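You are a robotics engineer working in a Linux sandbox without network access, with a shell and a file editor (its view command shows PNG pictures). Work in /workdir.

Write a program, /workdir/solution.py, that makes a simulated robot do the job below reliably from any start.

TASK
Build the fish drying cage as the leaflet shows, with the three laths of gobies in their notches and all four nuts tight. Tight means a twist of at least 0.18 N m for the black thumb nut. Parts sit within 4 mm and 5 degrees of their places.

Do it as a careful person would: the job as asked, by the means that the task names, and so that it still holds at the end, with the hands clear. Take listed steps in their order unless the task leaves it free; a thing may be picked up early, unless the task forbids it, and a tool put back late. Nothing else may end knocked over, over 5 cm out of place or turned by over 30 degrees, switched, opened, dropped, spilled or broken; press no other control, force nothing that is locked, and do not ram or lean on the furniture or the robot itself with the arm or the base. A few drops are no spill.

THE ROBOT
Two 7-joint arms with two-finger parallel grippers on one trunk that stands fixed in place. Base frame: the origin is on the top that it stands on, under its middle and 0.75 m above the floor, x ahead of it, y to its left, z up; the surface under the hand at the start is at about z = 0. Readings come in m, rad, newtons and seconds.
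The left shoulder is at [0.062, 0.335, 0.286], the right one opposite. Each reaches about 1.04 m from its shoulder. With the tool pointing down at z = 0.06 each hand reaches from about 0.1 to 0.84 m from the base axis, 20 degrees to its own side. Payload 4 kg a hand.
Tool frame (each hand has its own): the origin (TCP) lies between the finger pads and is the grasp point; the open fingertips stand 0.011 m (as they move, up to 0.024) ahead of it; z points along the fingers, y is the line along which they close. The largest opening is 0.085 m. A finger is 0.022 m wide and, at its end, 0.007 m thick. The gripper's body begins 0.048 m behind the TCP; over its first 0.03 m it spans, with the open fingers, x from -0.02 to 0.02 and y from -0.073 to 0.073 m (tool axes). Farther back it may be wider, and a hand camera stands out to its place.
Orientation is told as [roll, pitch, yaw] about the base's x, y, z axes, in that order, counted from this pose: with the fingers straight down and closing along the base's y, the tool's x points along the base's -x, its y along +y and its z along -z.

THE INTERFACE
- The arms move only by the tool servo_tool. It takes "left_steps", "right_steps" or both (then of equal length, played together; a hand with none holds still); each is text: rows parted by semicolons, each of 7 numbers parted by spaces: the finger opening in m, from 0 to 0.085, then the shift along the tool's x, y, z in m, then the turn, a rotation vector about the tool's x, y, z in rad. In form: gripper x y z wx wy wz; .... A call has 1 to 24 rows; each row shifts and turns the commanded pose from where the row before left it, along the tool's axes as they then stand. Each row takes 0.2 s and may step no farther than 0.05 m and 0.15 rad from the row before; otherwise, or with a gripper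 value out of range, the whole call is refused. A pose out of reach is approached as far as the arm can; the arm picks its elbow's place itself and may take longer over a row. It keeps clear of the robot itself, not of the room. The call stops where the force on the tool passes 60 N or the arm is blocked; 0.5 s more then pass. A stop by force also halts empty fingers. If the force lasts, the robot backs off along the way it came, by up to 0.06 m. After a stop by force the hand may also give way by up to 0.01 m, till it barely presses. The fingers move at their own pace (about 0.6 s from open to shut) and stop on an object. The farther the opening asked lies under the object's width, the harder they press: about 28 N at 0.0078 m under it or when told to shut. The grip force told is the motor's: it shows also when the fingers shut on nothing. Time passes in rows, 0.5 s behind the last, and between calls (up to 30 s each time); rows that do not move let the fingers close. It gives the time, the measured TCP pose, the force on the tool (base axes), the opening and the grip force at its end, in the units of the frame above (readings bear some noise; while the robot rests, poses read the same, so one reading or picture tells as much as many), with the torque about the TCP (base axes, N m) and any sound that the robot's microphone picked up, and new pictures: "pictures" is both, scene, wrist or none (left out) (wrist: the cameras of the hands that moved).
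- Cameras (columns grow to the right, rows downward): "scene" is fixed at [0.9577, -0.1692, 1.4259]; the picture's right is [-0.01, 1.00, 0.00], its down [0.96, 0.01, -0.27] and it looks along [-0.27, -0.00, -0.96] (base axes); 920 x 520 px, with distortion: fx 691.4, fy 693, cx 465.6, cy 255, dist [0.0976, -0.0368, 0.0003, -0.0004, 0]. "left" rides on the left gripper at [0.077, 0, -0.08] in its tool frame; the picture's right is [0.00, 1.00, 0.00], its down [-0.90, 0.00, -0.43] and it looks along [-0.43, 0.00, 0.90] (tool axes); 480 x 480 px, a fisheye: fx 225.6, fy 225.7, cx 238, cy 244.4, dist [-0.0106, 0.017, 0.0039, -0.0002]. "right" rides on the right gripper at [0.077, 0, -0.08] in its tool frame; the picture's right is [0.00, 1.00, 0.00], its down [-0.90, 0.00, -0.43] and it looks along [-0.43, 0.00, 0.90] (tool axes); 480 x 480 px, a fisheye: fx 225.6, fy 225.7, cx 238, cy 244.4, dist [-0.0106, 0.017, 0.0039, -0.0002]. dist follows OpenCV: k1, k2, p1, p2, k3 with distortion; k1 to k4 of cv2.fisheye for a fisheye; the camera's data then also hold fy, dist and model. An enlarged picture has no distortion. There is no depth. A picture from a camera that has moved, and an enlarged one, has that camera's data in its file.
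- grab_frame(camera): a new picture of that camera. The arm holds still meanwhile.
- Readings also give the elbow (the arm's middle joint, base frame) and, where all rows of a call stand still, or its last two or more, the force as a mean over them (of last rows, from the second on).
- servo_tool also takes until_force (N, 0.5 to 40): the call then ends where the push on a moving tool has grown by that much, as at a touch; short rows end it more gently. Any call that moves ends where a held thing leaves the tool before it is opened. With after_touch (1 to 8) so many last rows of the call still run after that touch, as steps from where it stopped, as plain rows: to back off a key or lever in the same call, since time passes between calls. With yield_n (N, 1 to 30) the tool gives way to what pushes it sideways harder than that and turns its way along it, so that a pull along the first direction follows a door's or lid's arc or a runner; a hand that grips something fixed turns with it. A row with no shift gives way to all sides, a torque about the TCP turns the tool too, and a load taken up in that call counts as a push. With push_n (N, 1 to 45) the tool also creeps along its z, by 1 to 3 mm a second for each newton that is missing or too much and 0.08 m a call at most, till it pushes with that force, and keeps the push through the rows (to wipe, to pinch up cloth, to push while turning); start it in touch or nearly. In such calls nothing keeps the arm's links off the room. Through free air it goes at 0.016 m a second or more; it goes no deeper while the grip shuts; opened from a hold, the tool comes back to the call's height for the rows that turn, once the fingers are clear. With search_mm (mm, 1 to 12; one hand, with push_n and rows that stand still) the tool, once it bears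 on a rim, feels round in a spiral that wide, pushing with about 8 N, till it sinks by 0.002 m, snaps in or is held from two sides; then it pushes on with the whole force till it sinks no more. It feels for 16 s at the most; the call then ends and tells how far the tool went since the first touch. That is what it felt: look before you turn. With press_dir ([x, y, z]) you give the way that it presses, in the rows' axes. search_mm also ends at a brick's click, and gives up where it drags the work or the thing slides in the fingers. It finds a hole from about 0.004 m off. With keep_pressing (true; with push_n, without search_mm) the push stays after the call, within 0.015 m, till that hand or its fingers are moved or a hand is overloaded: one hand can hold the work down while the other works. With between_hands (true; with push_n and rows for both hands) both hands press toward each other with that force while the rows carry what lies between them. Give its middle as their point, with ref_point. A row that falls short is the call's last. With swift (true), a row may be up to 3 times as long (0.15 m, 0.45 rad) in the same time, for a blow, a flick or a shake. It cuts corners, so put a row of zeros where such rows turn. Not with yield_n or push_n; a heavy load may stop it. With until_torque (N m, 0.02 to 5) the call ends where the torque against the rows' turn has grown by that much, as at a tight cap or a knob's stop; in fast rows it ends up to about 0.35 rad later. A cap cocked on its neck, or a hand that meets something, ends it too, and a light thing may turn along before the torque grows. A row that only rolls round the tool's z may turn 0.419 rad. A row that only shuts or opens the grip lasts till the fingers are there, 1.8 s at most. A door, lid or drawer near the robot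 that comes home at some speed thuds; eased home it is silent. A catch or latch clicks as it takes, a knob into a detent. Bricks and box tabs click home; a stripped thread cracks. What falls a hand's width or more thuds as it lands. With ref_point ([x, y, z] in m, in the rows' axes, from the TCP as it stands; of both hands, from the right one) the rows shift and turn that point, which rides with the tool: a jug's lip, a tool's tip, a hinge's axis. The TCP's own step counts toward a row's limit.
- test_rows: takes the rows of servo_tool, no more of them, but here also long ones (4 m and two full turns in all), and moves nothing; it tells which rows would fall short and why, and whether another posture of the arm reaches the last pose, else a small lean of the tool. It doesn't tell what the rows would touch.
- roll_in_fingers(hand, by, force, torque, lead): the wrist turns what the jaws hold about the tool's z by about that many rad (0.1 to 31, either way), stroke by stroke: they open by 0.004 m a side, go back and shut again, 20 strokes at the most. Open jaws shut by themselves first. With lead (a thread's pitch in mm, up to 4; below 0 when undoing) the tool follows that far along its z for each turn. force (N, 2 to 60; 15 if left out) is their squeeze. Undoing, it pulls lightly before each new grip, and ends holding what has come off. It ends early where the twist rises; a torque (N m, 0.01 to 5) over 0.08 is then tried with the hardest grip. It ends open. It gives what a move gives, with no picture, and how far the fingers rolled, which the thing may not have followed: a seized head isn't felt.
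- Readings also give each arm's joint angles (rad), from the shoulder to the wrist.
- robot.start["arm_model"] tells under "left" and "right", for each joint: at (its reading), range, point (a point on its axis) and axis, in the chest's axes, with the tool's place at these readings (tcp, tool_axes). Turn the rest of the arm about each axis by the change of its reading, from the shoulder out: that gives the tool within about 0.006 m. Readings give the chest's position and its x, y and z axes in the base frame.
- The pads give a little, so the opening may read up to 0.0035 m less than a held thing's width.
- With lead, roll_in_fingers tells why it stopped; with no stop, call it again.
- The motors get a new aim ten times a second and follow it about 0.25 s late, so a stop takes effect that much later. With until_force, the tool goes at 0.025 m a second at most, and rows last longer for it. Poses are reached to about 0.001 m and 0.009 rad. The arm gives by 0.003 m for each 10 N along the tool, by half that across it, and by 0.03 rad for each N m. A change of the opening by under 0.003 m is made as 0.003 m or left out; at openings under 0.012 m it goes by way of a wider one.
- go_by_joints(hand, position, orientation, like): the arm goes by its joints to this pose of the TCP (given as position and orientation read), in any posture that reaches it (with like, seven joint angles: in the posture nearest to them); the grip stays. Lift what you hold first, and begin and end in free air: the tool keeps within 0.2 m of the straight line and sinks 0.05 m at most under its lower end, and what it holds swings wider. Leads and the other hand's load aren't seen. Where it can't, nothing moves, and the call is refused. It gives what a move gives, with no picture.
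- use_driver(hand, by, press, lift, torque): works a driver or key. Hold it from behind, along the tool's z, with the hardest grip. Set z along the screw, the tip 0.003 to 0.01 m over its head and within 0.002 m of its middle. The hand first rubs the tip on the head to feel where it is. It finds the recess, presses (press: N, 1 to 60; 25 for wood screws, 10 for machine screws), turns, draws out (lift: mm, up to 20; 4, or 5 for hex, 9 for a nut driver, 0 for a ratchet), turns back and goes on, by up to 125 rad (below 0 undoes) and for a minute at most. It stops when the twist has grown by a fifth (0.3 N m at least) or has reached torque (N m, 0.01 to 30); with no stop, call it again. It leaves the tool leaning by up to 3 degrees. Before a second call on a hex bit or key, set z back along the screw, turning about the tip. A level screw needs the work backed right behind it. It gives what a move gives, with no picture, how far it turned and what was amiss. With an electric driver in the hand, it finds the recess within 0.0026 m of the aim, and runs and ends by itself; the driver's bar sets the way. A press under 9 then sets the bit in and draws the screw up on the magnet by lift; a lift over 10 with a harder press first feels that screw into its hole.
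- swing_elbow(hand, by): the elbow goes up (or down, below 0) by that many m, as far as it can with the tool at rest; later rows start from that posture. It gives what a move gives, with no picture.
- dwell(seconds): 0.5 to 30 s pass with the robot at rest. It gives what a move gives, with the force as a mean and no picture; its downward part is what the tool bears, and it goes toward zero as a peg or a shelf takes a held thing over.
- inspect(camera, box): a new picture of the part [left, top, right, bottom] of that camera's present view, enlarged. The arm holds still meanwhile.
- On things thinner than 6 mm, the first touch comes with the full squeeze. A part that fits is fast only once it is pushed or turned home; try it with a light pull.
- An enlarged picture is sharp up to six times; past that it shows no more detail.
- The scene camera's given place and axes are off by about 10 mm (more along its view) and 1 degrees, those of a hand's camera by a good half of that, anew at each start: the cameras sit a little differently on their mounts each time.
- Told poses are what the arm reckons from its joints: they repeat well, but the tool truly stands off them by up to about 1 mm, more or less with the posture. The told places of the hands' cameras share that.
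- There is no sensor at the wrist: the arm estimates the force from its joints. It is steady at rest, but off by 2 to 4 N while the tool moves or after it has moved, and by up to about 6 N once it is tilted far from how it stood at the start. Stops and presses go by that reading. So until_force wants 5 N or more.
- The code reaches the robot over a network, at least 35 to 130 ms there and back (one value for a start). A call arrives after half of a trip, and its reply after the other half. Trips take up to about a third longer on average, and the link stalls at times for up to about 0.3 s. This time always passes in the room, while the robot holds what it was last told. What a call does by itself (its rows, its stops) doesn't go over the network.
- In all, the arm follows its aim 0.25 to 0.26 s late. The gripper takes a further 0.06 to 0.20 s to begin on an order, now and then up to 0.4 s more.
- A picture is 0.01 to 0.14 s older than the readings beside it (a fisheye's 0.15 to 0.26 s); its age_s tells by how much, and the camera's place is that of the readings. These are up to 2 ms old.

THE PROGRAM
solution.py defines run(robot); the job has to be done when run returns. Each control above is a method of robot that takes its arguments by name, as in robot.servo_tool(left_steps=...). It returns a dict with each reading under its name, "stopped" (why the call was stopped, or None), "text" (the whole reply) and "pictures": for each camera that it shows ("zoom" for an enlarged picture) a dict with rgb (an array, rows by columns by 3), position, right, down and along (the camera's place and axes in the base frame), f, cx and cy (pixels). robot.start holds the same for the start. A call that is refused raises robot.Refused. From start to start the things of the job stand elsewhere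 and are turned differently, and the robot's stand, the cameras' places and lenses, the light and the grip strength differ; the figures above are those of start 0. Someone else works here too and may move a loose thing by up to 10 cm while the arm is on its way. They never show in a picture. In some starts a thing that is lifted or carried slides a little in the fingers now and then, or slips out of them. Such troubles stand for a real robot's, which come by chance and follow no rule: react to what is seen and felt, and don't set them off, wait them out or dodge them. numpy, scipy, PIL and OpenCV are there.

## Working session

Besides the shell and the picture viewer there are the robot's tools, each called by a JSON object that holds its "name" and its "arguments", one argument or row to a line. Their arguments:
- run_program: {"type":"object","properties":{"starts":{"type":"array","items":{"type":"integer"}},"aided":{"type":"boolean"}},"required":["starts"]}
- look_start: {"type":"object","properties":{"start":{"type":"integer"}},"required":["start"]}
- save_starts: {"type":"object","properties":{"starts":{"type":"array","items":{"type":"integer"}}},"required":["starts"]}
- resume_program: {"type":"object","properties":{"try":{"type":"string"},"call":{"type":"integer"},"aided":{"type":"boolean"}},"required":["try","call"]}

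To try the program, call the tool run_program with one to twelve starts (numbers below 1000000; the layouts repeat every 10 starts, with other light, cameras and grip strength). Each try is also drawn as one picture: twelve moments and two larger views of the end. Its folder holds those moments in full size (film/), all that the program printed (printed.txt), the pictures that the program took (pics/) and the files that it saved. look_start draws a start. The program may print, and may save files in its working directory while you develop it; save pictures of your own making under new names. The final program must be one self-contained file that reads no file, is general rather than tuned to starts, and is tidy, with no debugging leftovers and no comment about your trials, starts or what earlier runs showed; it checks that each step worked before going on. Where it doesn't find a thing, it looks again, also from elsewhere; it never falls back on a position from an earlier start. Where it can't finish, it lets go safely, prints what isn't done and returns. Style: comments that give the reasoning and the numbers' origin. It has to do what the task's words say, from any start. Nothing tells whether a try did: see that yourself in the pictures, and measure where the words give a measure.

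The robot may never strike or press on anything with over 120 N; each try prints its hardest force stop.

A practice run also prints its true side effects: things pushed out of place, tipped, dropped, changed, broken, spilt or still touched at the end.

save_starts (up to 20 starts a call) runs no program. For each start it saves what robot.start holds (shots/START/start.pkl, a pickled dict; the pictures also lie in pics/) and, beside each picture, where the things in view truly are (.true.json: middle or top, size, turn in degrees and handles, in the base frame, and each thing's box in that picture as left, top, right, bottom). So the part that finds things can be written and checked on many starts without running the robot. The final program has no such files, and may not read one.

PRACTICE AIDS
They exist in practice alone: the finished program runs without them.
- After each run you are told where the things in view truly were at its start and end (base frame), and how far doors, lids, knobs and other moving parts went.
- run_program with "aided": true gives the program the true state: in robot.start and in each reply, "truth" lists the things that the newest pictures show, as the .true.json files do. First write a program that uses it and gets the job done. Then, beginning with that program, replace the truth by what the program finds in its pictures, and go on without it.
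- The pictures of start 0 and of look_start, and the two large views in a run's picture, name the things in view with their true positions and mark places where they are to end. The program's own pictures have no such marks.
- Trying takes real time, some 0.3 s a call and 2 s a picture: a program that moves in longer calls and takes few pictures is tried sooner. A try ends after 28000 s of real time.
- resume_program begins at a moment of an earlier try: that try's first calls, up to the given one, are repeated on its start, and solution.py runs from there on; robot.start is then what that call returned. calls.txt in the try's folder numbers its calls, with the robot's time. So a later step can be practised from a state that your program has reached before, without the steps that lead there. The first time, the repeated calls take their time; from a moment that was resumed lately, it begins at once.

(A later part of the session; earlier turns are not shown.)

{"name": "run_program", "arguments": {
  "starts": [220,221,222,223,224,225,226,227,228,229,230,231],
  "aided": true
}}

```text
start 220: the program ran to its end; ended at 836 s after 625 calls; force stops 0; side effects: none; picture: runs/039_start220/film.png
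truly, at the start (base frame, m): grooved post middle [0.608, -0.28, 0.076], turned 90.0 degrees; grooved post middle [0.608, -0.21, 0.076], turned 180.0 degrees; grooved post middle [0.608, -0.14, 0.076], turned 90.0 degrees; grooved post middle [0.608, -0.07, 0.076], turned 180.0 degrees; long gauze panel middle [0.423, -0.465, 0.074], turned 90.0 degrees; long gauze panel middle [0.498, -0.465, 0.074], turned 90.0 degrees; short gauze panel middle [0.572, -0.445, 0.075], turned 90.0 degrees; short gauze panel middle [0.647, -0.445, 0.075], turned 90.0 degrees; lath of gobies middle [0.675, 0.11, 0.07], turned 180.0 degrees; lath of gobies middle [0.63, 0.11, 0.07], turned 180.0 degrees; lath of gobies middle [0.585, 0.11, 0.07], turned 180.0 degrees; cage roof middle [0.46, 0.11, 0.025], turned 90.0 degrees; black thumb nut middle [0.67, -0.28, 0.016], turned 90.0 degrees; black thumb nut middle [0.67, -0.21, 0.016], turned 90.0 degrees; black thumb nut middle [0.67, -0.14, 0.016], turned 90.0 degrees; black thumb nut middle [0.67, -0.07, 0.016], turned 90.0 degrees
truly, at the end (base frame, m): grooved post middle [0.537, -0.275, 0.096], turned 92.0 degrees; grooved post middle [0.537, -0.075, 0.096], turned 178.0 degrees; grooved post middle [0.407, -0.275, 0.096], turned 0.0 degrees; grooved post middle [0.407, -0.075, 0.096], turned -90.0 degrees; long gauze panel middle [0.536, -0.175, 0.095], turned -90.0 degrees; long gauze panel middle [0.407, -0.175, 0.095], turned -90.0 degrees; short gauze panel middle [0.472, -0.075, 0.095], turned -179.0 degrees; short gauze panel middle [0.472, -0.274, 0.095], turned -180.0 degrees; lath of gobies middle [0.471, -0.176, 0.107], turned -90.0 degrees; lath of gobies middle [0.472, -0.23, 0.107], turned 90.0 degrees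; lath of gobies middle [0.471, -0.12, 0.107], turned -90.0 degrees; cage roof middle [0.473, -0.175, 0.18], turned 90.0 degrees; black thumb nut middle [0.67, -0.28, 0.016], turned 90.0 degrees; black thumb nut middle [0.67, -0.21, 0.016], turned 90.0 degrees; black thumb nut middle [0.67, -0.14, 0.016], turned 90.0 degrees; black thumb nut middle [0.67, -0.07, 0.016], turned 90.0 degrees
Not done: a nut is missing; a nut is missing; a nut is missing; a nut is missing
real s 1540 cpu 189 {'servo_tool': 690, 'go_by_joints': 10, 'grab_frame': 197, 'inspect': 147} calls 626

start 221: the program ran to its end; ended at 962 s after 729 calls; force stops 0; side effects: none; picture: runs/039_start221/film.png
truly, at the start (base frame, m): grooved post middle [0.608, -0.08, 0.076], turned 90.0 degrees; grooved post middle [0.608, -0.01, 0.076], turned 180.0 degrees; grooved post middle [0.608, 0.06, 0.076], turned 90.0 degrees; grooved post middle [0.608, 0.13, 0.076], turned 180.0 degrees; long gauze panel middle [0.424, -0.265, 0.074], turned 90.0 degrees; long gauze panel middle [0.499, -0.265, 0.074], turned 90.0 degrees; short gauze panel middle [0.572, -0.245, 0.075], turned 90.0 degrees; short gauze panel middle [0.647, -0.245, 0.075], turned 90.0 degrees; lath of gobies middle [0.675, 0.31, 0.07], turned 180.0 degrees; lath of gobies middle [0.63, 0.31, 0.07], turned 180.0 degrees; lath of gobies middle [0.585, 0.31, 0.07], turned 180.0 degrees; cage roof middle [0.46, 0.31, 0.025], turned 90.0 degrees; black thumb nut middle [0.67, -0.08, 0.016], turned 90.0 degrees; black thumb nut middle [0.67, -0.01, 0.016], turned 90.0 degrees; black thumb nut middle [0.67, 0.06, 0.016], turned 90.0 degrees; black thumb nut middle [0.67, 0.13, 0.016], turned 90.0 degrees
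truly, at the end (base frame, m): grooved post middle [0.538, -0.074, 0.096], turned 90.0 degrees; grooved post middle [0.408, 0.125, 0.096], turned -91.0 degrees; grooved post middle [0.408, -0.075, 0.096], turned -2.0 degrees; grooved post middle [0.539, 0.126, 0.096], turned -180.0 degrees; long gauze panel middle [0.408, 0.026, 0.095], turned 90.0 degrees; long gauze panel middle [0.538, 0.026, 0.095], turned 90.0 degrees; short gauze panel middle [0.474, 0.125, 0.095], turned 0.0 degrees; short gauze panel middle [0.473, -0.075, 0.095], turned 0.0 degrees; lath of gobies middle [0.471, 0.082, 0.107], turned -89.0 degrees; lath of gobies middle [0.473, 0.026, 0.107], turned -90.0 degrees; lath of gobies middle [0.472, -0.029, 0.107], turned -90.0 degrees; cage roof middle [0.473, 0.025, 0.18], turned 90.0 degrees; black thumb nut middle [0.67, -0.08, 0.016], turned 90.0 degrees; black thumb nut middle [0.67, -0.01, 0.016], turned 90.0 degrees; black thumb nut middle [0.67, 0.06, 0.016], turned 90.0 degrees; black thumb nut middle [0.67, 0.13, 0.016], turned 90.0 degrees
Setback: the lath does not sit
Setback: the lath does not sit
Not done: a nut is missing; a nut is missing; a nut is missing; a nut is missing
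real s 1748 cpu 250 {'servo_tool': 810, 'go_by_joints': 11, 'grab_frame': 212, 'inspect': 149, 'swing_elbow': 1} calls 730

start 222: the program ran to its end; ended at 1070 s after 764 calls; force stops 0; side effects: none; picture: runs/039_start222/film.png
truly, at the start (base frame, m): grooved post middle [0.608, -0.08, 0.076], turned 90.0 degrees; grooved post middle [0.608, -0.01, 0.076], turned 180.0 degrees; grooved post middle [0.608, 0.06, 0.076], turned 90.0 degrees; grooved post middle [0.608, 0.13, 0.076], turned 180.0 degrees; long gauze panel middle [0.424, -0.265, 0.074], turned 90.0 degrees; long gauze panel middle [0.499, -0.265, 0.074], turned 90.0 degrees; short gauze panel middle [0.572, -0.245, 0.075], turned 90.0 degrees; short gauze panel middle [0.647, -0.245, 0.075], turned 90.0 degrees; lath of gobies middle [0.675, 0.31, 0.07], turned 180.0 degrees; lath of gobies middle [0.63, 0.31, 0.07], turned 180.0 degrees; lath of gobies middle [0.585, 0.31, 0.07], turned 180.0 degrees; cage roof middle [0.46, 0.31, 0.025], turned 90.0 degrees; black thumb nut middle [0.67, -0.08, 0.016], turned 90.0 degrees; black thumb nut middle [0.67, -0.01, 0.016], turned 90.0 degrees; black thumb nut middle [0.67, 0.06, 0.016], turned 90.0 degrees; black thumb nut middle [0.67, 0.13, 0.016], turned 90.0 degrees
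truly, at the end (base frame, m): grooved post middle [0.537, -0.075, 0.096], turned 92.0 degrees; grooved post middle [0.407, -0.074, 0.096], turned 0.0 degrees; grooved post middle [0.537, 0.126, 0.096], turned 179.0 degrees; long gauze panel middle [0.537, 0.025, 0.095], turned 90.0 degrees; short gauze panel middle [0.472, -0.074, 0.095], turned 0.0 degrees; short gauze panel middle [0.472, 0.126, 0.095], turned 0.0 degrees; lath of gobies middle [0.471, -0.029, 0.107], turned -90.0 degrees; lath of gobies middle [0.471, 0.026, 0.107], turned -91.0 degrees; cage roof middle [0.473, 0.025, 0.18], turned -90.0 degrees; black thumb nut middle [0.67, -0.08, 0.016], turned 90.0 degrees; black thumb nut middle [0.67, -0.01, 0.016], turned 90.0 degrees; black thumb nut middle [0.67, 0.06, 0.016], turned 90.0 degrees; black thumb nut middle [0.67, 0.13, 0.016], turned 90.0 degrees; scrap tray middle [0.565, -0.645, 0.014], turned 90.0 degrees; hand seamer leaflet middle [0.291, -0.875, 0.133], turned 90.0 degrees; fish drying cage leaflet middle [0.236, 0.261, 0.133], turned 85.0 degrees
Setback: the roof has been moved
Not done: a nut is missing; a nut is missing; a nut is missing; a nut is missing
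real s 1777 cpu 245 {'servo_tool': 838, 'go_by_joints': 10, 'grab_frame': 226, 'inspect': 157, 'swing_elbow': 3} calls 765

start 223: the program ran to its end; ended at 892 s after 674 calls; force stops 0; side effects: none; picture: runs/039_start223/film.png
truly, at the start (base frame, m): grooved post middle [0.608, -0.28, 0.076], turned 90.0 degrees; grooved post middle [0.608, -0.21, 0.076], turned 180.0 degrees; grooved post middle [0.608, -0.14, 0.076], turned 90.0 degrees; grooved post middle [0.608, -0.07, 0.076], turned 180.0 degrees; long gauze panel middle [0.423, -0.465, 0.074], turned 90.0 degrees; long gauze panel middle [0.498, -0.465, 0.074], turned 90.0 degrees; short gauze panel middle [0.572, -0.445, 0.075], turned 90.0 degrees; short gauze panel middle [0.647, -0.445, 0.075], turned 90.0 degrees; lath of gobies middle [0.675, 0.11, 0.07], turned 180.0 degrees; lath of gobies middle [0.63, 0.11, 0.07], turned 180.0 degrees; lath of gobies middle [0.585, 0.11, 0.07], turned 180.0 degrees; cage roof middle [0.46, 0.11, 0.025], turned 90.0 degrees; black thumb nut middle [0.67, -0.28, 0.016], turned 90.0 degrees; black thumb nut middle [0.67, -0.21, 0.016], turned 90.0 degrees; black thumb nut middle [0.67, -0.14, 0.016], turned 90.0 degrees; black thumb nut middle [0.67, -0.07, 0.016], turned 90.0 degrees
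truly, at the end (base frame, m): grooved post middle [0.538, -0.275, 0.096], turned 89.0 degrees; grooved post middle [0.538, -0.076, 0.096], turned -180.0 degrees; grooved post middle [0.408, -0.276, 0.096], turned 0.0 degrees; grooved post middle [0.409, -0.076, 0.096], turned -90.0 degrees; long gauze panel middle [0.409, -0.177, 0.095], turned -90.0 degrees; long gauze panel middle [0.538, -0.175, 0.095], turned -90.0 degrees; short gauze panel middle [0.474, -0.076, 0.095], turned -180.0 degrees; short gauze panel middle [0.473, -0.275, 0.095], turned -180.0 degrees; lath of gobies middle [0.473, -0.176, 0.107], turned -89.0 degrees; lath of gobies middle [0.473, -0.231, 0.107], turned 91.0 degrees; lath of gobies middle [0.473, -0.121, 0.107], turned -89.0 degrees; cage roof middle [0.473, -0.175, 0.18], turned 90.0 degrees; black thumb nut middle [0.67, -0.28, 0.016], turned 90.0 degrees; black thumb nut middle [0.67, -0.21, 0.016], turned 90.0 degrees; black thumb nut middle [0.67, -0.14, 0.016], turned 90.0 degrees; black thumb nut middle [0.67, -0.07, 0.016], turned 90.0 degrees
Not done: a nut is missing; a nut is missing; a nut is missing; a nut is missing
real s 1619 cpu 201 {'servo_tool': 758, 'go_by_joints': 11, 'grab_frame': 192, 'inspect': 147} calls 675

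start 224: the program ran to its end; ended at 892 s after 647 calls; force stops 0; side effects: none; picture: runs/039_start224/film.png
truly, at the start (base frame, m): grooved post middle [0.608, -0.28, 0.076], turned 90.0 degrees; grooved post middle [0.608, -0.21, 0.076], turned 180.0 degrees; grooved post middle [0.608, -0.14, 0.076], turned 90.0 degrees; grooved post middle [0.608, -0.07, 0.076], turned 180.0 degrees; long gauze panel middle [0.423, -0.465, 0.074], turned 90.0 degrees; long gauze panel middle [0.498, -0.465, 0.074], turned 90.0 degrees; short gauze panel middle [0.572, -0.445, 0.075], turned 90.0 degrees; short gauze panel middle [0.647, -0.445, 0.075], turned 90.0 degrees; lath of gobies middle [0.675, 0.11, 0.07], turned 180.0 degrees; lath of gobies middle [0.63, 0.11, 0.07], turned 180.0 degrees; lath of gobies middle [0.585, 0.11, 0.07], turned 180.0 degrees; cage roof middle [0.46, 0.11, 0.025], turned 90.0 degrees; black thumb nut middle [0.67, -0.28, 0.016], turned 90.0 degrees; black thumb nut middle [0.67, -0.21, 0.016], turned 90.0 degrees; black thumb nut middle [0.67, -0.14, 0.016], turned 90.0 degrees; black thumb nut middle [0.67, -0.07, 0.016], turned 90.0 degrees
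truly, at the end (base frame, m): grooved post middle [0.539, -0.276, 0.096], turned 90.0 degrees; grooved post middle [0.539, -0.075, 0.096], turned -180.0 degrees; grooved post middle [0.408, -0.275, 0.096], turned -1.0 degrees; grooved post middle [0.408, -0.075, 0.096], turned -90.0 degrees; long gauze panel middle [0.409, -0.175, 0.095], turned -90.0 degrees; long gauze panel middle [0.539, -0.176, 0.095], turned -90.0 degrees; short gauze panel middle [0.473, -0.275, 0.095], turned -180.0 degrees; short gauze panel middle [0.473, -0.075, 0.095], turned -180.0 degrees; lath of gobies middle [0.473, -0.176, 0.107], turned -90.0 degrees; lath of gobies middle [0.474, -0.23, 0.107], turned 89.0 degrees; lath of gobies middle [0.474, -0.12, 0.107], turned -91.0 degrees; cage roof middle [0.473, -0.175, 0.18], turned 90.0 degrees; black thumb nut middle [0.67, -0.28, 0.016], turned 90.0 degrees; black thumb nut middle [0.67, -0.21, 0.016], turned 90.0 degrees; black thumb nut middle [0.67, -0.14, 0.016], turned 90.0 degrees; black thumb nut middle [0.67, -0.07, 0.016], turned 90.0 degrees
Not done: a nut is missing; a nut is missing; a nut is missing; a nut is missing
real s 1589 cpu 210 {'servo_tool': 691, 'go_by_joints': 11, 'grab_frame': 196, 'inspect': 160} calls 648

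start 225: the program ran to its end; ended at 849 s after 637 calls; force stops 0; side effects: none; picture: runs/039_start225/film.png
truly, at the start (base frame, m): grooved post middle [0.608, -0.28, 0.076], turned 90.0 degrees; grooved post middle [0.608, -0.21, 0.076], turned 180.0 degrees; grooved post middle [0.608, -0.14, 0.076], turned 90.0 degrees; grooved post middle [0.608, -0.07, 0.076], turned 180.0 degrees; long gauze panel middle [0.424, -0.465, 0.074], turned 90.0 degrees; long gauze panel middle [0.499, -0.465, 0.074], turned 90.0 degrees; short gauze panel middle [0.572, -0.445, 0.075], turned 90.0 degrees; short gauze panel middle [0.647, -0.445, 0.075], turned 90.0 degrees; lath of gobies middle [0.675, 0.11, 0.07], turned 180.0 degrees; lath of gobies middle [0.63, 0.11, 0.07], turned 180.0 degrees; lath of gobies middle [0.585, 0.11, 0.07], turned 180.0 degrees; cage roof middle [0.46, 0.11, 0.025], turned 90.0 degrees; black thumb nut middle [0.67, -0.28, 0.016], turned 90.0 degrees; black thumb nut middle [0.67, -0.21, 0.016], turned 90.0 degrees; black thumb nut middle [0.67, -0.14, 0.016], turned 90.0 degrees; black thumb nut middle [0.67, -0.07, 0.016], turned 90.0 degrees
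truly, at the end (base frame, m): grooved post middle [0.538, -0.275, 0.096], turned 90.0 degrees; grooved post middle [0.407, -0.074, 0.096], turned -90.0 degrees; grooved post middle [0.407, -0.275, 0.096], turned 0.0 degrees; grooved post middle [0.537, -0.075, 0.096], turned -180.0 degrees; long gauze panel middle [0.407, -0.174, 0.095], turned -90.0 degrees; long gauze panel middle [0.537, -0.175, 0.095], turned -89.0 degrees; short gauze panel middle [0.472, -0.275, 0.095], turned 180.0 degrees; short gauze panel middle [0.473, -0.075, 0.095], turned -180.0 degrees; lath of gobies middle [0.472, -0.23, 0.107], turned 89.0 degrees; lath of gobies middle [0.473, -0.175, 0.107], turned -90.0 degrees; lath of gobies middle [0.472, -0.119, 0.107], turned -91.0 degrees; cage roof middle [0.473, -0.175, 0.18], turned 90.0 degrees; black thumb nut middle [0.67, -0.28, 0.016], turned 90.0 degrees; black thumb nut middle [0.67, -0.21, 0.016], turned 90.0 degrees; black thumb nut middle [0.67, -0.14, 0.016], turned 90.0 degrees; black thumb nut middle [0.67, -0.07, 0.016], turned 90.0 degrees
Not done: a nut is missing; a nut is missing; a nut is missing; a nut is missing
real s 1540 cpu 200 {'servo_tool': 681, 'go_by_joints': 11, 'grab_frame': 197, 'inspect': 155} calls 638

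start 226: the program ran to its end; ended at 917 s after 669 calls; force stops 0; side effects: none; picture: runs/039_start226/film.png
truly, at the start (base frame, m): grooved post middle [0.608, -0.08, 0.076], turned 90.0 degrees; grooved post middle [0.608, -0.01, 0.076], turned 180.0 degrees; grooved post middle [0.608, 0.06, 0.076], turned 90.0 degrees; grooved post middle [0.608, 0.13, 0.076], turned 180.0 degrees; long gauze panel middle [0.424, -0.265, 0.074], turned 90.0 degrees; long gauze panel middle [0.499, -0.265, 0.074], turned 90.0 degrees; short gauze panel middle [0.572, -0.245, 0.075], turned 90.0 degrees; short gauze panel middle [0.647, -0.245, 0.075], turned 90.0 degrees; lath of gobies middle [0.675, 0.31, 0.07], turned 180.0 degrees; lath of gobies middle [0.63, 0.31, 0.07], turned 180.0 degrees; lath of gobies middle [0.585, 0.31, 0.07], turned 180.0 degrees; cage roof middle [0.46, 0.31, 0.025], turned 90.0 degrees; black thumb nut middle [0.67, -0.08, 0.016], turned 90.0 degrees; black thumb nut middle [0.67, -0.01, 0.016], turned 90.0 degrees; black thumb nut middle [0.67, 0.06, 0.016], turned 90.0 degrees; black thumb nut middle [0.67, 0.13, 0.016], turned 90.0 degrees
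truly, at the end (base frame, m): grooved post middle [0.539, -0.076, 0.096], turned 90.0 degrees; grooved post middle [0.408, -0.075, 0.096], turned -1.0 degrees; grooved post middle [0.538, 0.124, 0.096], turned -179.0 degrees; long gauze panel middle [0.408, 0.025, 0.095], turned 90.0 degrees; long gauze panel middle [0.538, 0.024, 0.095], turned 90.0 degrees; short gauze panel middle [0.473, 0.124, 0.095], turned 0.0 degrees; short gauze panel middle [0.473, -0.075, 0.095], turned 0.0 degrees; lath of gobies middle [0.472, 0.08, 0.107], turned -91.0 degrees; lath of gobies middle [0.474, -0.031, 0.107], turned -90.0 degrees; lath of gobies middle [0.473, 0.025, 0.107], turned -91.0 degrees; cage roof middle [0.474, 0.025, 0.18], turned 90.0 degrees; black thumb nut middle [0.67, -0.08, 0.016], turned 90.0 degrees; black thumb nut middle [0.67, -0.01, 0.016], turned 90.0 degrees; black thumb nut middle [0.67, 0.06, 0.016], turned 90.0 degrees; black thumb nut middle [0.67, 0.13, 0.016], turned 90.0 degrees; scrap tray middle [0.565, -0.645, 0.014], turned 90.0 degrees
Setback: the short panel slipped out of the right hand
Not done: a nut is missing; a nut is missing; a nut is missing; a nut is missing
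real s 1606 cpu 247 {'servo_tool': 684, 'go_by_joints': 10, 'grab_frame': 190, 'inspect': 155, 'swing_elbow': 1} calls 670

start 227: the simulator could not run this start; take another

start 228: the program ran to its end; ended at 788 s after 614 calls; force stops 0; side effects: none; picture: runs/039_start228/film.png
truly, at the start (base frame, m): grooved post middle [0.608, -0.28, 0.076], turned 90.0 degrees; grooved post middle [0.608, -0.21, 0.076], turned 180.0 degrees; grooved post middle [0.608, -0.14, 0.076], turned 90.0 degrees; grooved post middle [0.608, -0.07, 0.076], turned 180.0 degrees; long gauze panel middle [0.423, -0.465, 0.074], turned 90.0 degrees; long gauze panel middle [0.498, -0.465, 0.074], turned 90.0 degrees; short gauze panel middle [0.572, -0.445, 0.075], turned 90.0 degrees; short gauze panel middle [0.647, -0.445, 0.075], turned 90.0 degrees; lath of gobies middle [0.675, 0.11, 0.07], turned 180.0 degrees; lath of gobies middle [0.63, 0.11, 0.07], turned 180.0 degrees; lath of gobies middle [0.585, 0.11, 0.07], turned 180.0 degrees; cage roof middle [0.46, 0.11, 0.025], turned 90.0 degrees; black thumb nut middle [0.67, -0.28, 0.016], turned 90.0 degrees; black thumb nut middle [0.67, -0.21, 0.016], turned 90.0 degrees; black thumb nut middle [0.67, -0.14, 0.016], turned 90.0 degrees; black thumb nut middle [0.67, -0.07, 0.016], turned 90.0 degrees
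truly, at the end (base frame, m): grooved post middle [0.538, -0.274, 0.096], turned 89.0 degrees; grooved post middle [0.407, -0.075, 0.096], turned -90.0 degrees; grooved post middle [0.408, -0.275, 0.096], turned 1.0 degrees; grooved post middle [0.537, -0.075, 0.096], turned -180.0 degrees; long gauze panel middle [0.538, -0.174, 0.095], turned -90.0 degrees; long gauze panel middle [0.407, -0.174, 0.095], turned -90.0 degrees; short gauze panel middle [0.472, -0.274, 0.095], turned -180.0 degrees; short gauze panel middle [0.472, -0.074, 0.095], turned -180.0 degrees; lath of gobies middle [0.473, -0.229, 0.107], turned 90.0 degrees; lath of gobies middle [0.472, -0.173, 0.107], turned 90.0 degrees; lath of gobies middle [0.471, -0.119, 0.107], turned -90.0 degrees; cage roof middle [0.474, -0.175, 0.18], turned 90.0 degrees; black thumb nut middle [0.67, -0.28, 0.016], turned 90.0 degrees; black thumb nut middle [0.67, -0.21, 0.016], turned 90.0 degrees; black thumb nut middle [0.67, -0.14, 0.016], turned 90.0 degrees; black thumb nut middle [0.67, -0.07, 0.016], turned 90.0 degrees
Not done: a nut is missing; a nut is missing; a nut is missing; a nut is missing
real s 1481 cpu 190 {'servo_tool': 644, 'go_by_joints': 10, 'grab_frame': 187, 'inspect': 138} calls 615

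start 229: the program ran to its end; ended at 882 s after 651 calls; force stops 0; side effects: none; picture: runs/039_start229/film.png
truly, at the start (base frame, m): grooved post middle [0.608, -0.28, 0.076], turned 90.0 degrees; grooved post middle [0.608, -0.21, 0.076], turned 180.0 degrees; grooved post middle [0.608, -0.14, 0.076], turned 90.0 degrees; grooved post middle [0.608, -0.07, 0.076], turned 180.0 degrees; long gauze panel middle [0.424, -0.465, 0.074], turned 90.0 degrees; long gauze panel middle [0.499, -0.465, 0.074], turned 90.0 degrees; short gauze panel middle [0.572, -0.445, 0.075], turned 90.0 degrees; short gauze panel middle [0.647, -0.445, 0.075], turned 90.0 degrees; lath of gobies middle [0.675, 0.11, 0.07], turned 180.0 degrees; lath of gobies middle [0.63, 0.11, 0.07], turned 180.0 degrees; lath of gobies middle [0.585, 0.11, 0.07], turned 180.0 degrees; cage roof middle [0.46, 0.11, 0.025], turned 90.0 degrees; black thumb nut middle [0.67, -0.28, 0.016], turned 90.0 degrees; black thumb nut middle [0.67, -0.21, 0.016], turned 90.0 degrees; black thumb nut middle [0.67, -0.14, 0.016], turned 90.0 degrees; black thumb nut middle [0.67, -0.07, 0.016], turned 90.0 degrees
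truly, at the end (base frame, m): grooved post middle [0.538, -0.275, 0.096], turned 90.0 degrees; grooved post middle [0.538, -0.074, 0.096], turned -179.0 degrees; grooved post middle [0.409, -0.275, 0.096], turned -2.0 degrees; grooved post middle [0.407, -0.075, 0.096], turned -90.0 degrees; long gauze panel middle [0.408, -0.175, 0.095], turned -90.0 degrees; long gauze panel middle [0.538, -0.175, 0.095], turned -90.0 degrees; short gauze panel middle [0.472, -0.074, 0.095], turned -180.0 degrees; short gauze panel middle [0.474, -0.275, 0.095], turned 180.0 degrees; lath of gobies middle [0.472, -0.174, 0.107], turned -89.0 degrees; lath of gobies middle [0.473, -0.229, 0.107], turned 90.0 degrees; lath of gobies middle [0.472, -0.121, 0.107], turned -89.0 degrees; cage roof middle [0.473, -0.175, 0.18], turned 90.0 degrees; black thumb nut middle [0.67, -0.28, 0.016], turned 90.0 degrees; black thumb nut middle [0.67, -0.21, 0.016], turned 90.0 degrees; black thumb nut middle [0.67, -0.14, 0.016], turned 90.0 degrees; black thumb nut middle [0.67, -0.07, 0.016], turned 90.0 degrees
Setback: the lath does not sit
Not done: a nut is missing; a nut is missing; a nut is missing; a nut is missing
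real s 1594 cpu 220 {'servo_tool': 708, 'go_by_joints': 11, 'grab_frame': 190, 'inspect': 153} calls 652

start 230: the program ran to its end; ended at 812 s after 634 calls; force stops 0; side effects: none; picture: runs/039_start230/film.png
truly, at the start (base frame, m): grooved post middle [0.608, -0.28, 0.076], turned 90.0 degrees; grooved post middle [0.608, -0.21, 0.076], turned 180.0 degrees; grooved post middle [0.608, -0.14, 0.076], turned 90.0 degrees; grooved post middle [0.608, -0.07, 0.076], turned 180.0 degrees; long gauze panel middle [0.424, -0.465, 0.074], turned 90.0 degrees; long gauze panel middle [0.499, -0.465, 0.074], turned 90.0 degrees; short gauze panel middle [0.572, -0.445, 0.075], turned 90.0 degrees; short gauze panel middle [0.647, -0.445, 0.075], turned 90.0 degrees; lath of gobies middle [0.675, 0.11, 0.07], turned 180.0 degrees; lath of gobies middle [0.63, 0.11, 0.07], turned 180.0 degrees; lath of gobies middle [0.585, 0.11, 0.07], turned 180.0 degrees; cage roof middle [0.46, 0.11, 0.025], turned 90.0 degrees; black thumb nut middle [0.67, -0.28, 0.016], turned 90.0 degrees; black thumb nut middle [0.67, -0.21, 0.016], turned 90.0 degrees; black thumb nut middle [0.67, -0.14, 0.016], turned 90.0 degrees; black thumb nut middle [0.67, -0.07, 0.016], turned 90.0 degrees
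truly, at the end (base frame, m): grooved post middle [0.537, -0.276, 0.096], turned 91.0 degrees; grooved post middle [0.408, -0.075, 0.096], turned -91.0 degrees; grooved post middle [0.408, -0.274, 0.096], turned 0.0 degrees; grooved post middle [0.538, -0.076, 0.096], turned 179.0 degrees; long gauze panel middle [0.408, -0.174, 0.095], turned -90.0 degrees; long gauze panel middle [0.537, -0.176, 0.095], turned -90.0 degrees; short gauze panel middle [0.473, -0.076, 0.095], turned 179.0 degrees; short gauze panel middle [0.473, -0.275, 0.095], turned 179.0 degrees; lath of gobies middle [0.472, -0.231, 0.107], turned 89.0 degrees; lath of gobies middle [0.472, -0.175, 0.107], turned -91.0 degrees; lath of gobies middle [0.473, -0.119, 0.107], turned -91.0 degrees; cage roof middle [0.473, -0.175, 0.18], turned 90.0 degrees; black thumb nut middle [0.67, -0.28, 0.016], turned 90.0 degrees; black thumb nut middle [0.67, -0.21, 0.016], turned 90.0 degrees; black thumb nut middle [0.67, -0.14, 0.016], turned 90.0 degrees; black thumb nut middle [0.67, -0.07, 0.016], turned 90.0 degrees
Not done: a nut is missing; a nut is missing; a nut is missing; a nut is missing
real s 1504 cpu 195 {'servo_tool': 688, 'go_by_joints': 10, 'grab_frame': 194, 'inspect': 142} calls 635

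start 231: the program ran to its end; ended at 791 s after 595 calls; force stops 0; side effects: none; picture: runs/039_start231/film.png
truly, at the start (base frame, m): grooved post middle [0.608, -0.08, 0.076], turned 90.0 degrees; grooved post middle [0.608, -0.01, 0.076], turned 180.0 degrees; grooved post middle [0.608, 0.06, 0.076], turned 90.0 degrees; grooved post middle [0.608, 0.13, 0.076], turned 180.0 degrees; long gauze panel middle [0.424, -0.265, 0.074], turned 90.0 degrees; long gauze panel middle [0.499, -0.265, 0.074], turned 90.0 degrees; short gauze panel middle [0.572, -0.245, 0.075], turned 90.0 degrees; short gauze panel middle [0.647, -0.245, 0.075], turned 90.0 degrees; lath of gobies middle [0.675, 0.31, 0.07], turned 180.0 degrees; lath of gobies middle [0.63, 0.31, 0.07], turned 180.0 degrees; lath of gobies middle [0.585, 0.31, 0.07], turned 180.0 degrees; cage roof middle [0.46, 0.31, 0.025], turned 90.0 degrees; black thumb nut middle [0.67, -0.08, 0.016], turned 90.0 degrees; black thumb nut middle [0.67, -0.01, 0.016], turned 90.0 degrees; black thumb nut middle [0.67, 0.06, 0.016], turned 90.0 degrees; black thumb nut middle [0.67, 0.13, 0.016], turned 90.0 degrees
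truly, at the end (base frame, m): grooved post middle [0.537, -0.075, 0.096], turned 92.0 degrees; grooved post middle [0.408, -0.075, 0.096], turned -1.0 degrees; grooved post middle [0.537, 0.125, 0.096], turned 179.0 degrees; long gauze panel middle [0.537, 0.026, 0.095], turned 90.0 degrees; short gauze panel middle [0.472, 0.125, 0.095], turned 0.0 degrees; short gauze panel middle [0.473, -0.075, 0.095], turned 0.0 degrees; lath of gobies middle [0.472, 0.026, 0.107], turned -90.0 degrees; lath of gobies middle [0.473, -0.029, 0.107], turned -90.0 degrees; cage roof middle [0.473, 0.024, 0.18], turned 90.0 degrees; black thumb nut middle [0.67, -0.08, 0.016], turned 90.0 degrees; black thumb nut middle [0.67, -0.01, 0.016], turned 90.0 degrees; black thumb nut middle [0.67, 0.06, 0.016], turned 90.0 degrees; black thumb nut middle [0.67, 0.13, 0.016], turned 90.0 degrees; scrap tray middle [0.565, -0.645, 0.014], turned 90.0 degrees; fish drying cage leaflet middle [0.247, 0.331, 0.133], turned 93.0 degrees; hand seamer leaflet middle [0.291, -0.875, 0.133], turned 90.0 degrees
Not done: a nut is missing; a nut is missing; a nut is missing; a nut is missing
real s 1417 cpu 188 {'servo_tool': 626, 'go_by_joints': 10, 'grab_frame': 173, 'inspect': 145} calls 596
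```

```bash
cd /workdir && ./build.sh && wc -l solution.py && grep -n "DEBUG" solution.py | head; awk 'length>130' solution.py | wc -l; python -c "import ast;ast.parse(open('solution.py').read())" && python -m pyflakes solution.py 2>&1 | head; cat build.sh
```

```text
2396 solution.py
2396 solution.py
0
python3.13: No module named pyflakes
#!/bin/bash
# usage: build.sh [dev/experiment.py]   (no argument: the clean program)
cd /workdir
cat src/*.py > dev/sol.py
if [ -n "$1" ]; then cat src/*.py dev/hook.py "$@" > solution.py; else cat src/*.py | grep -v '# DEBUG$' > solution.py; fi
python3 -c "import ast;ast.parse(open('/workdir/solution.py').read())" && wc -l solution.py
```

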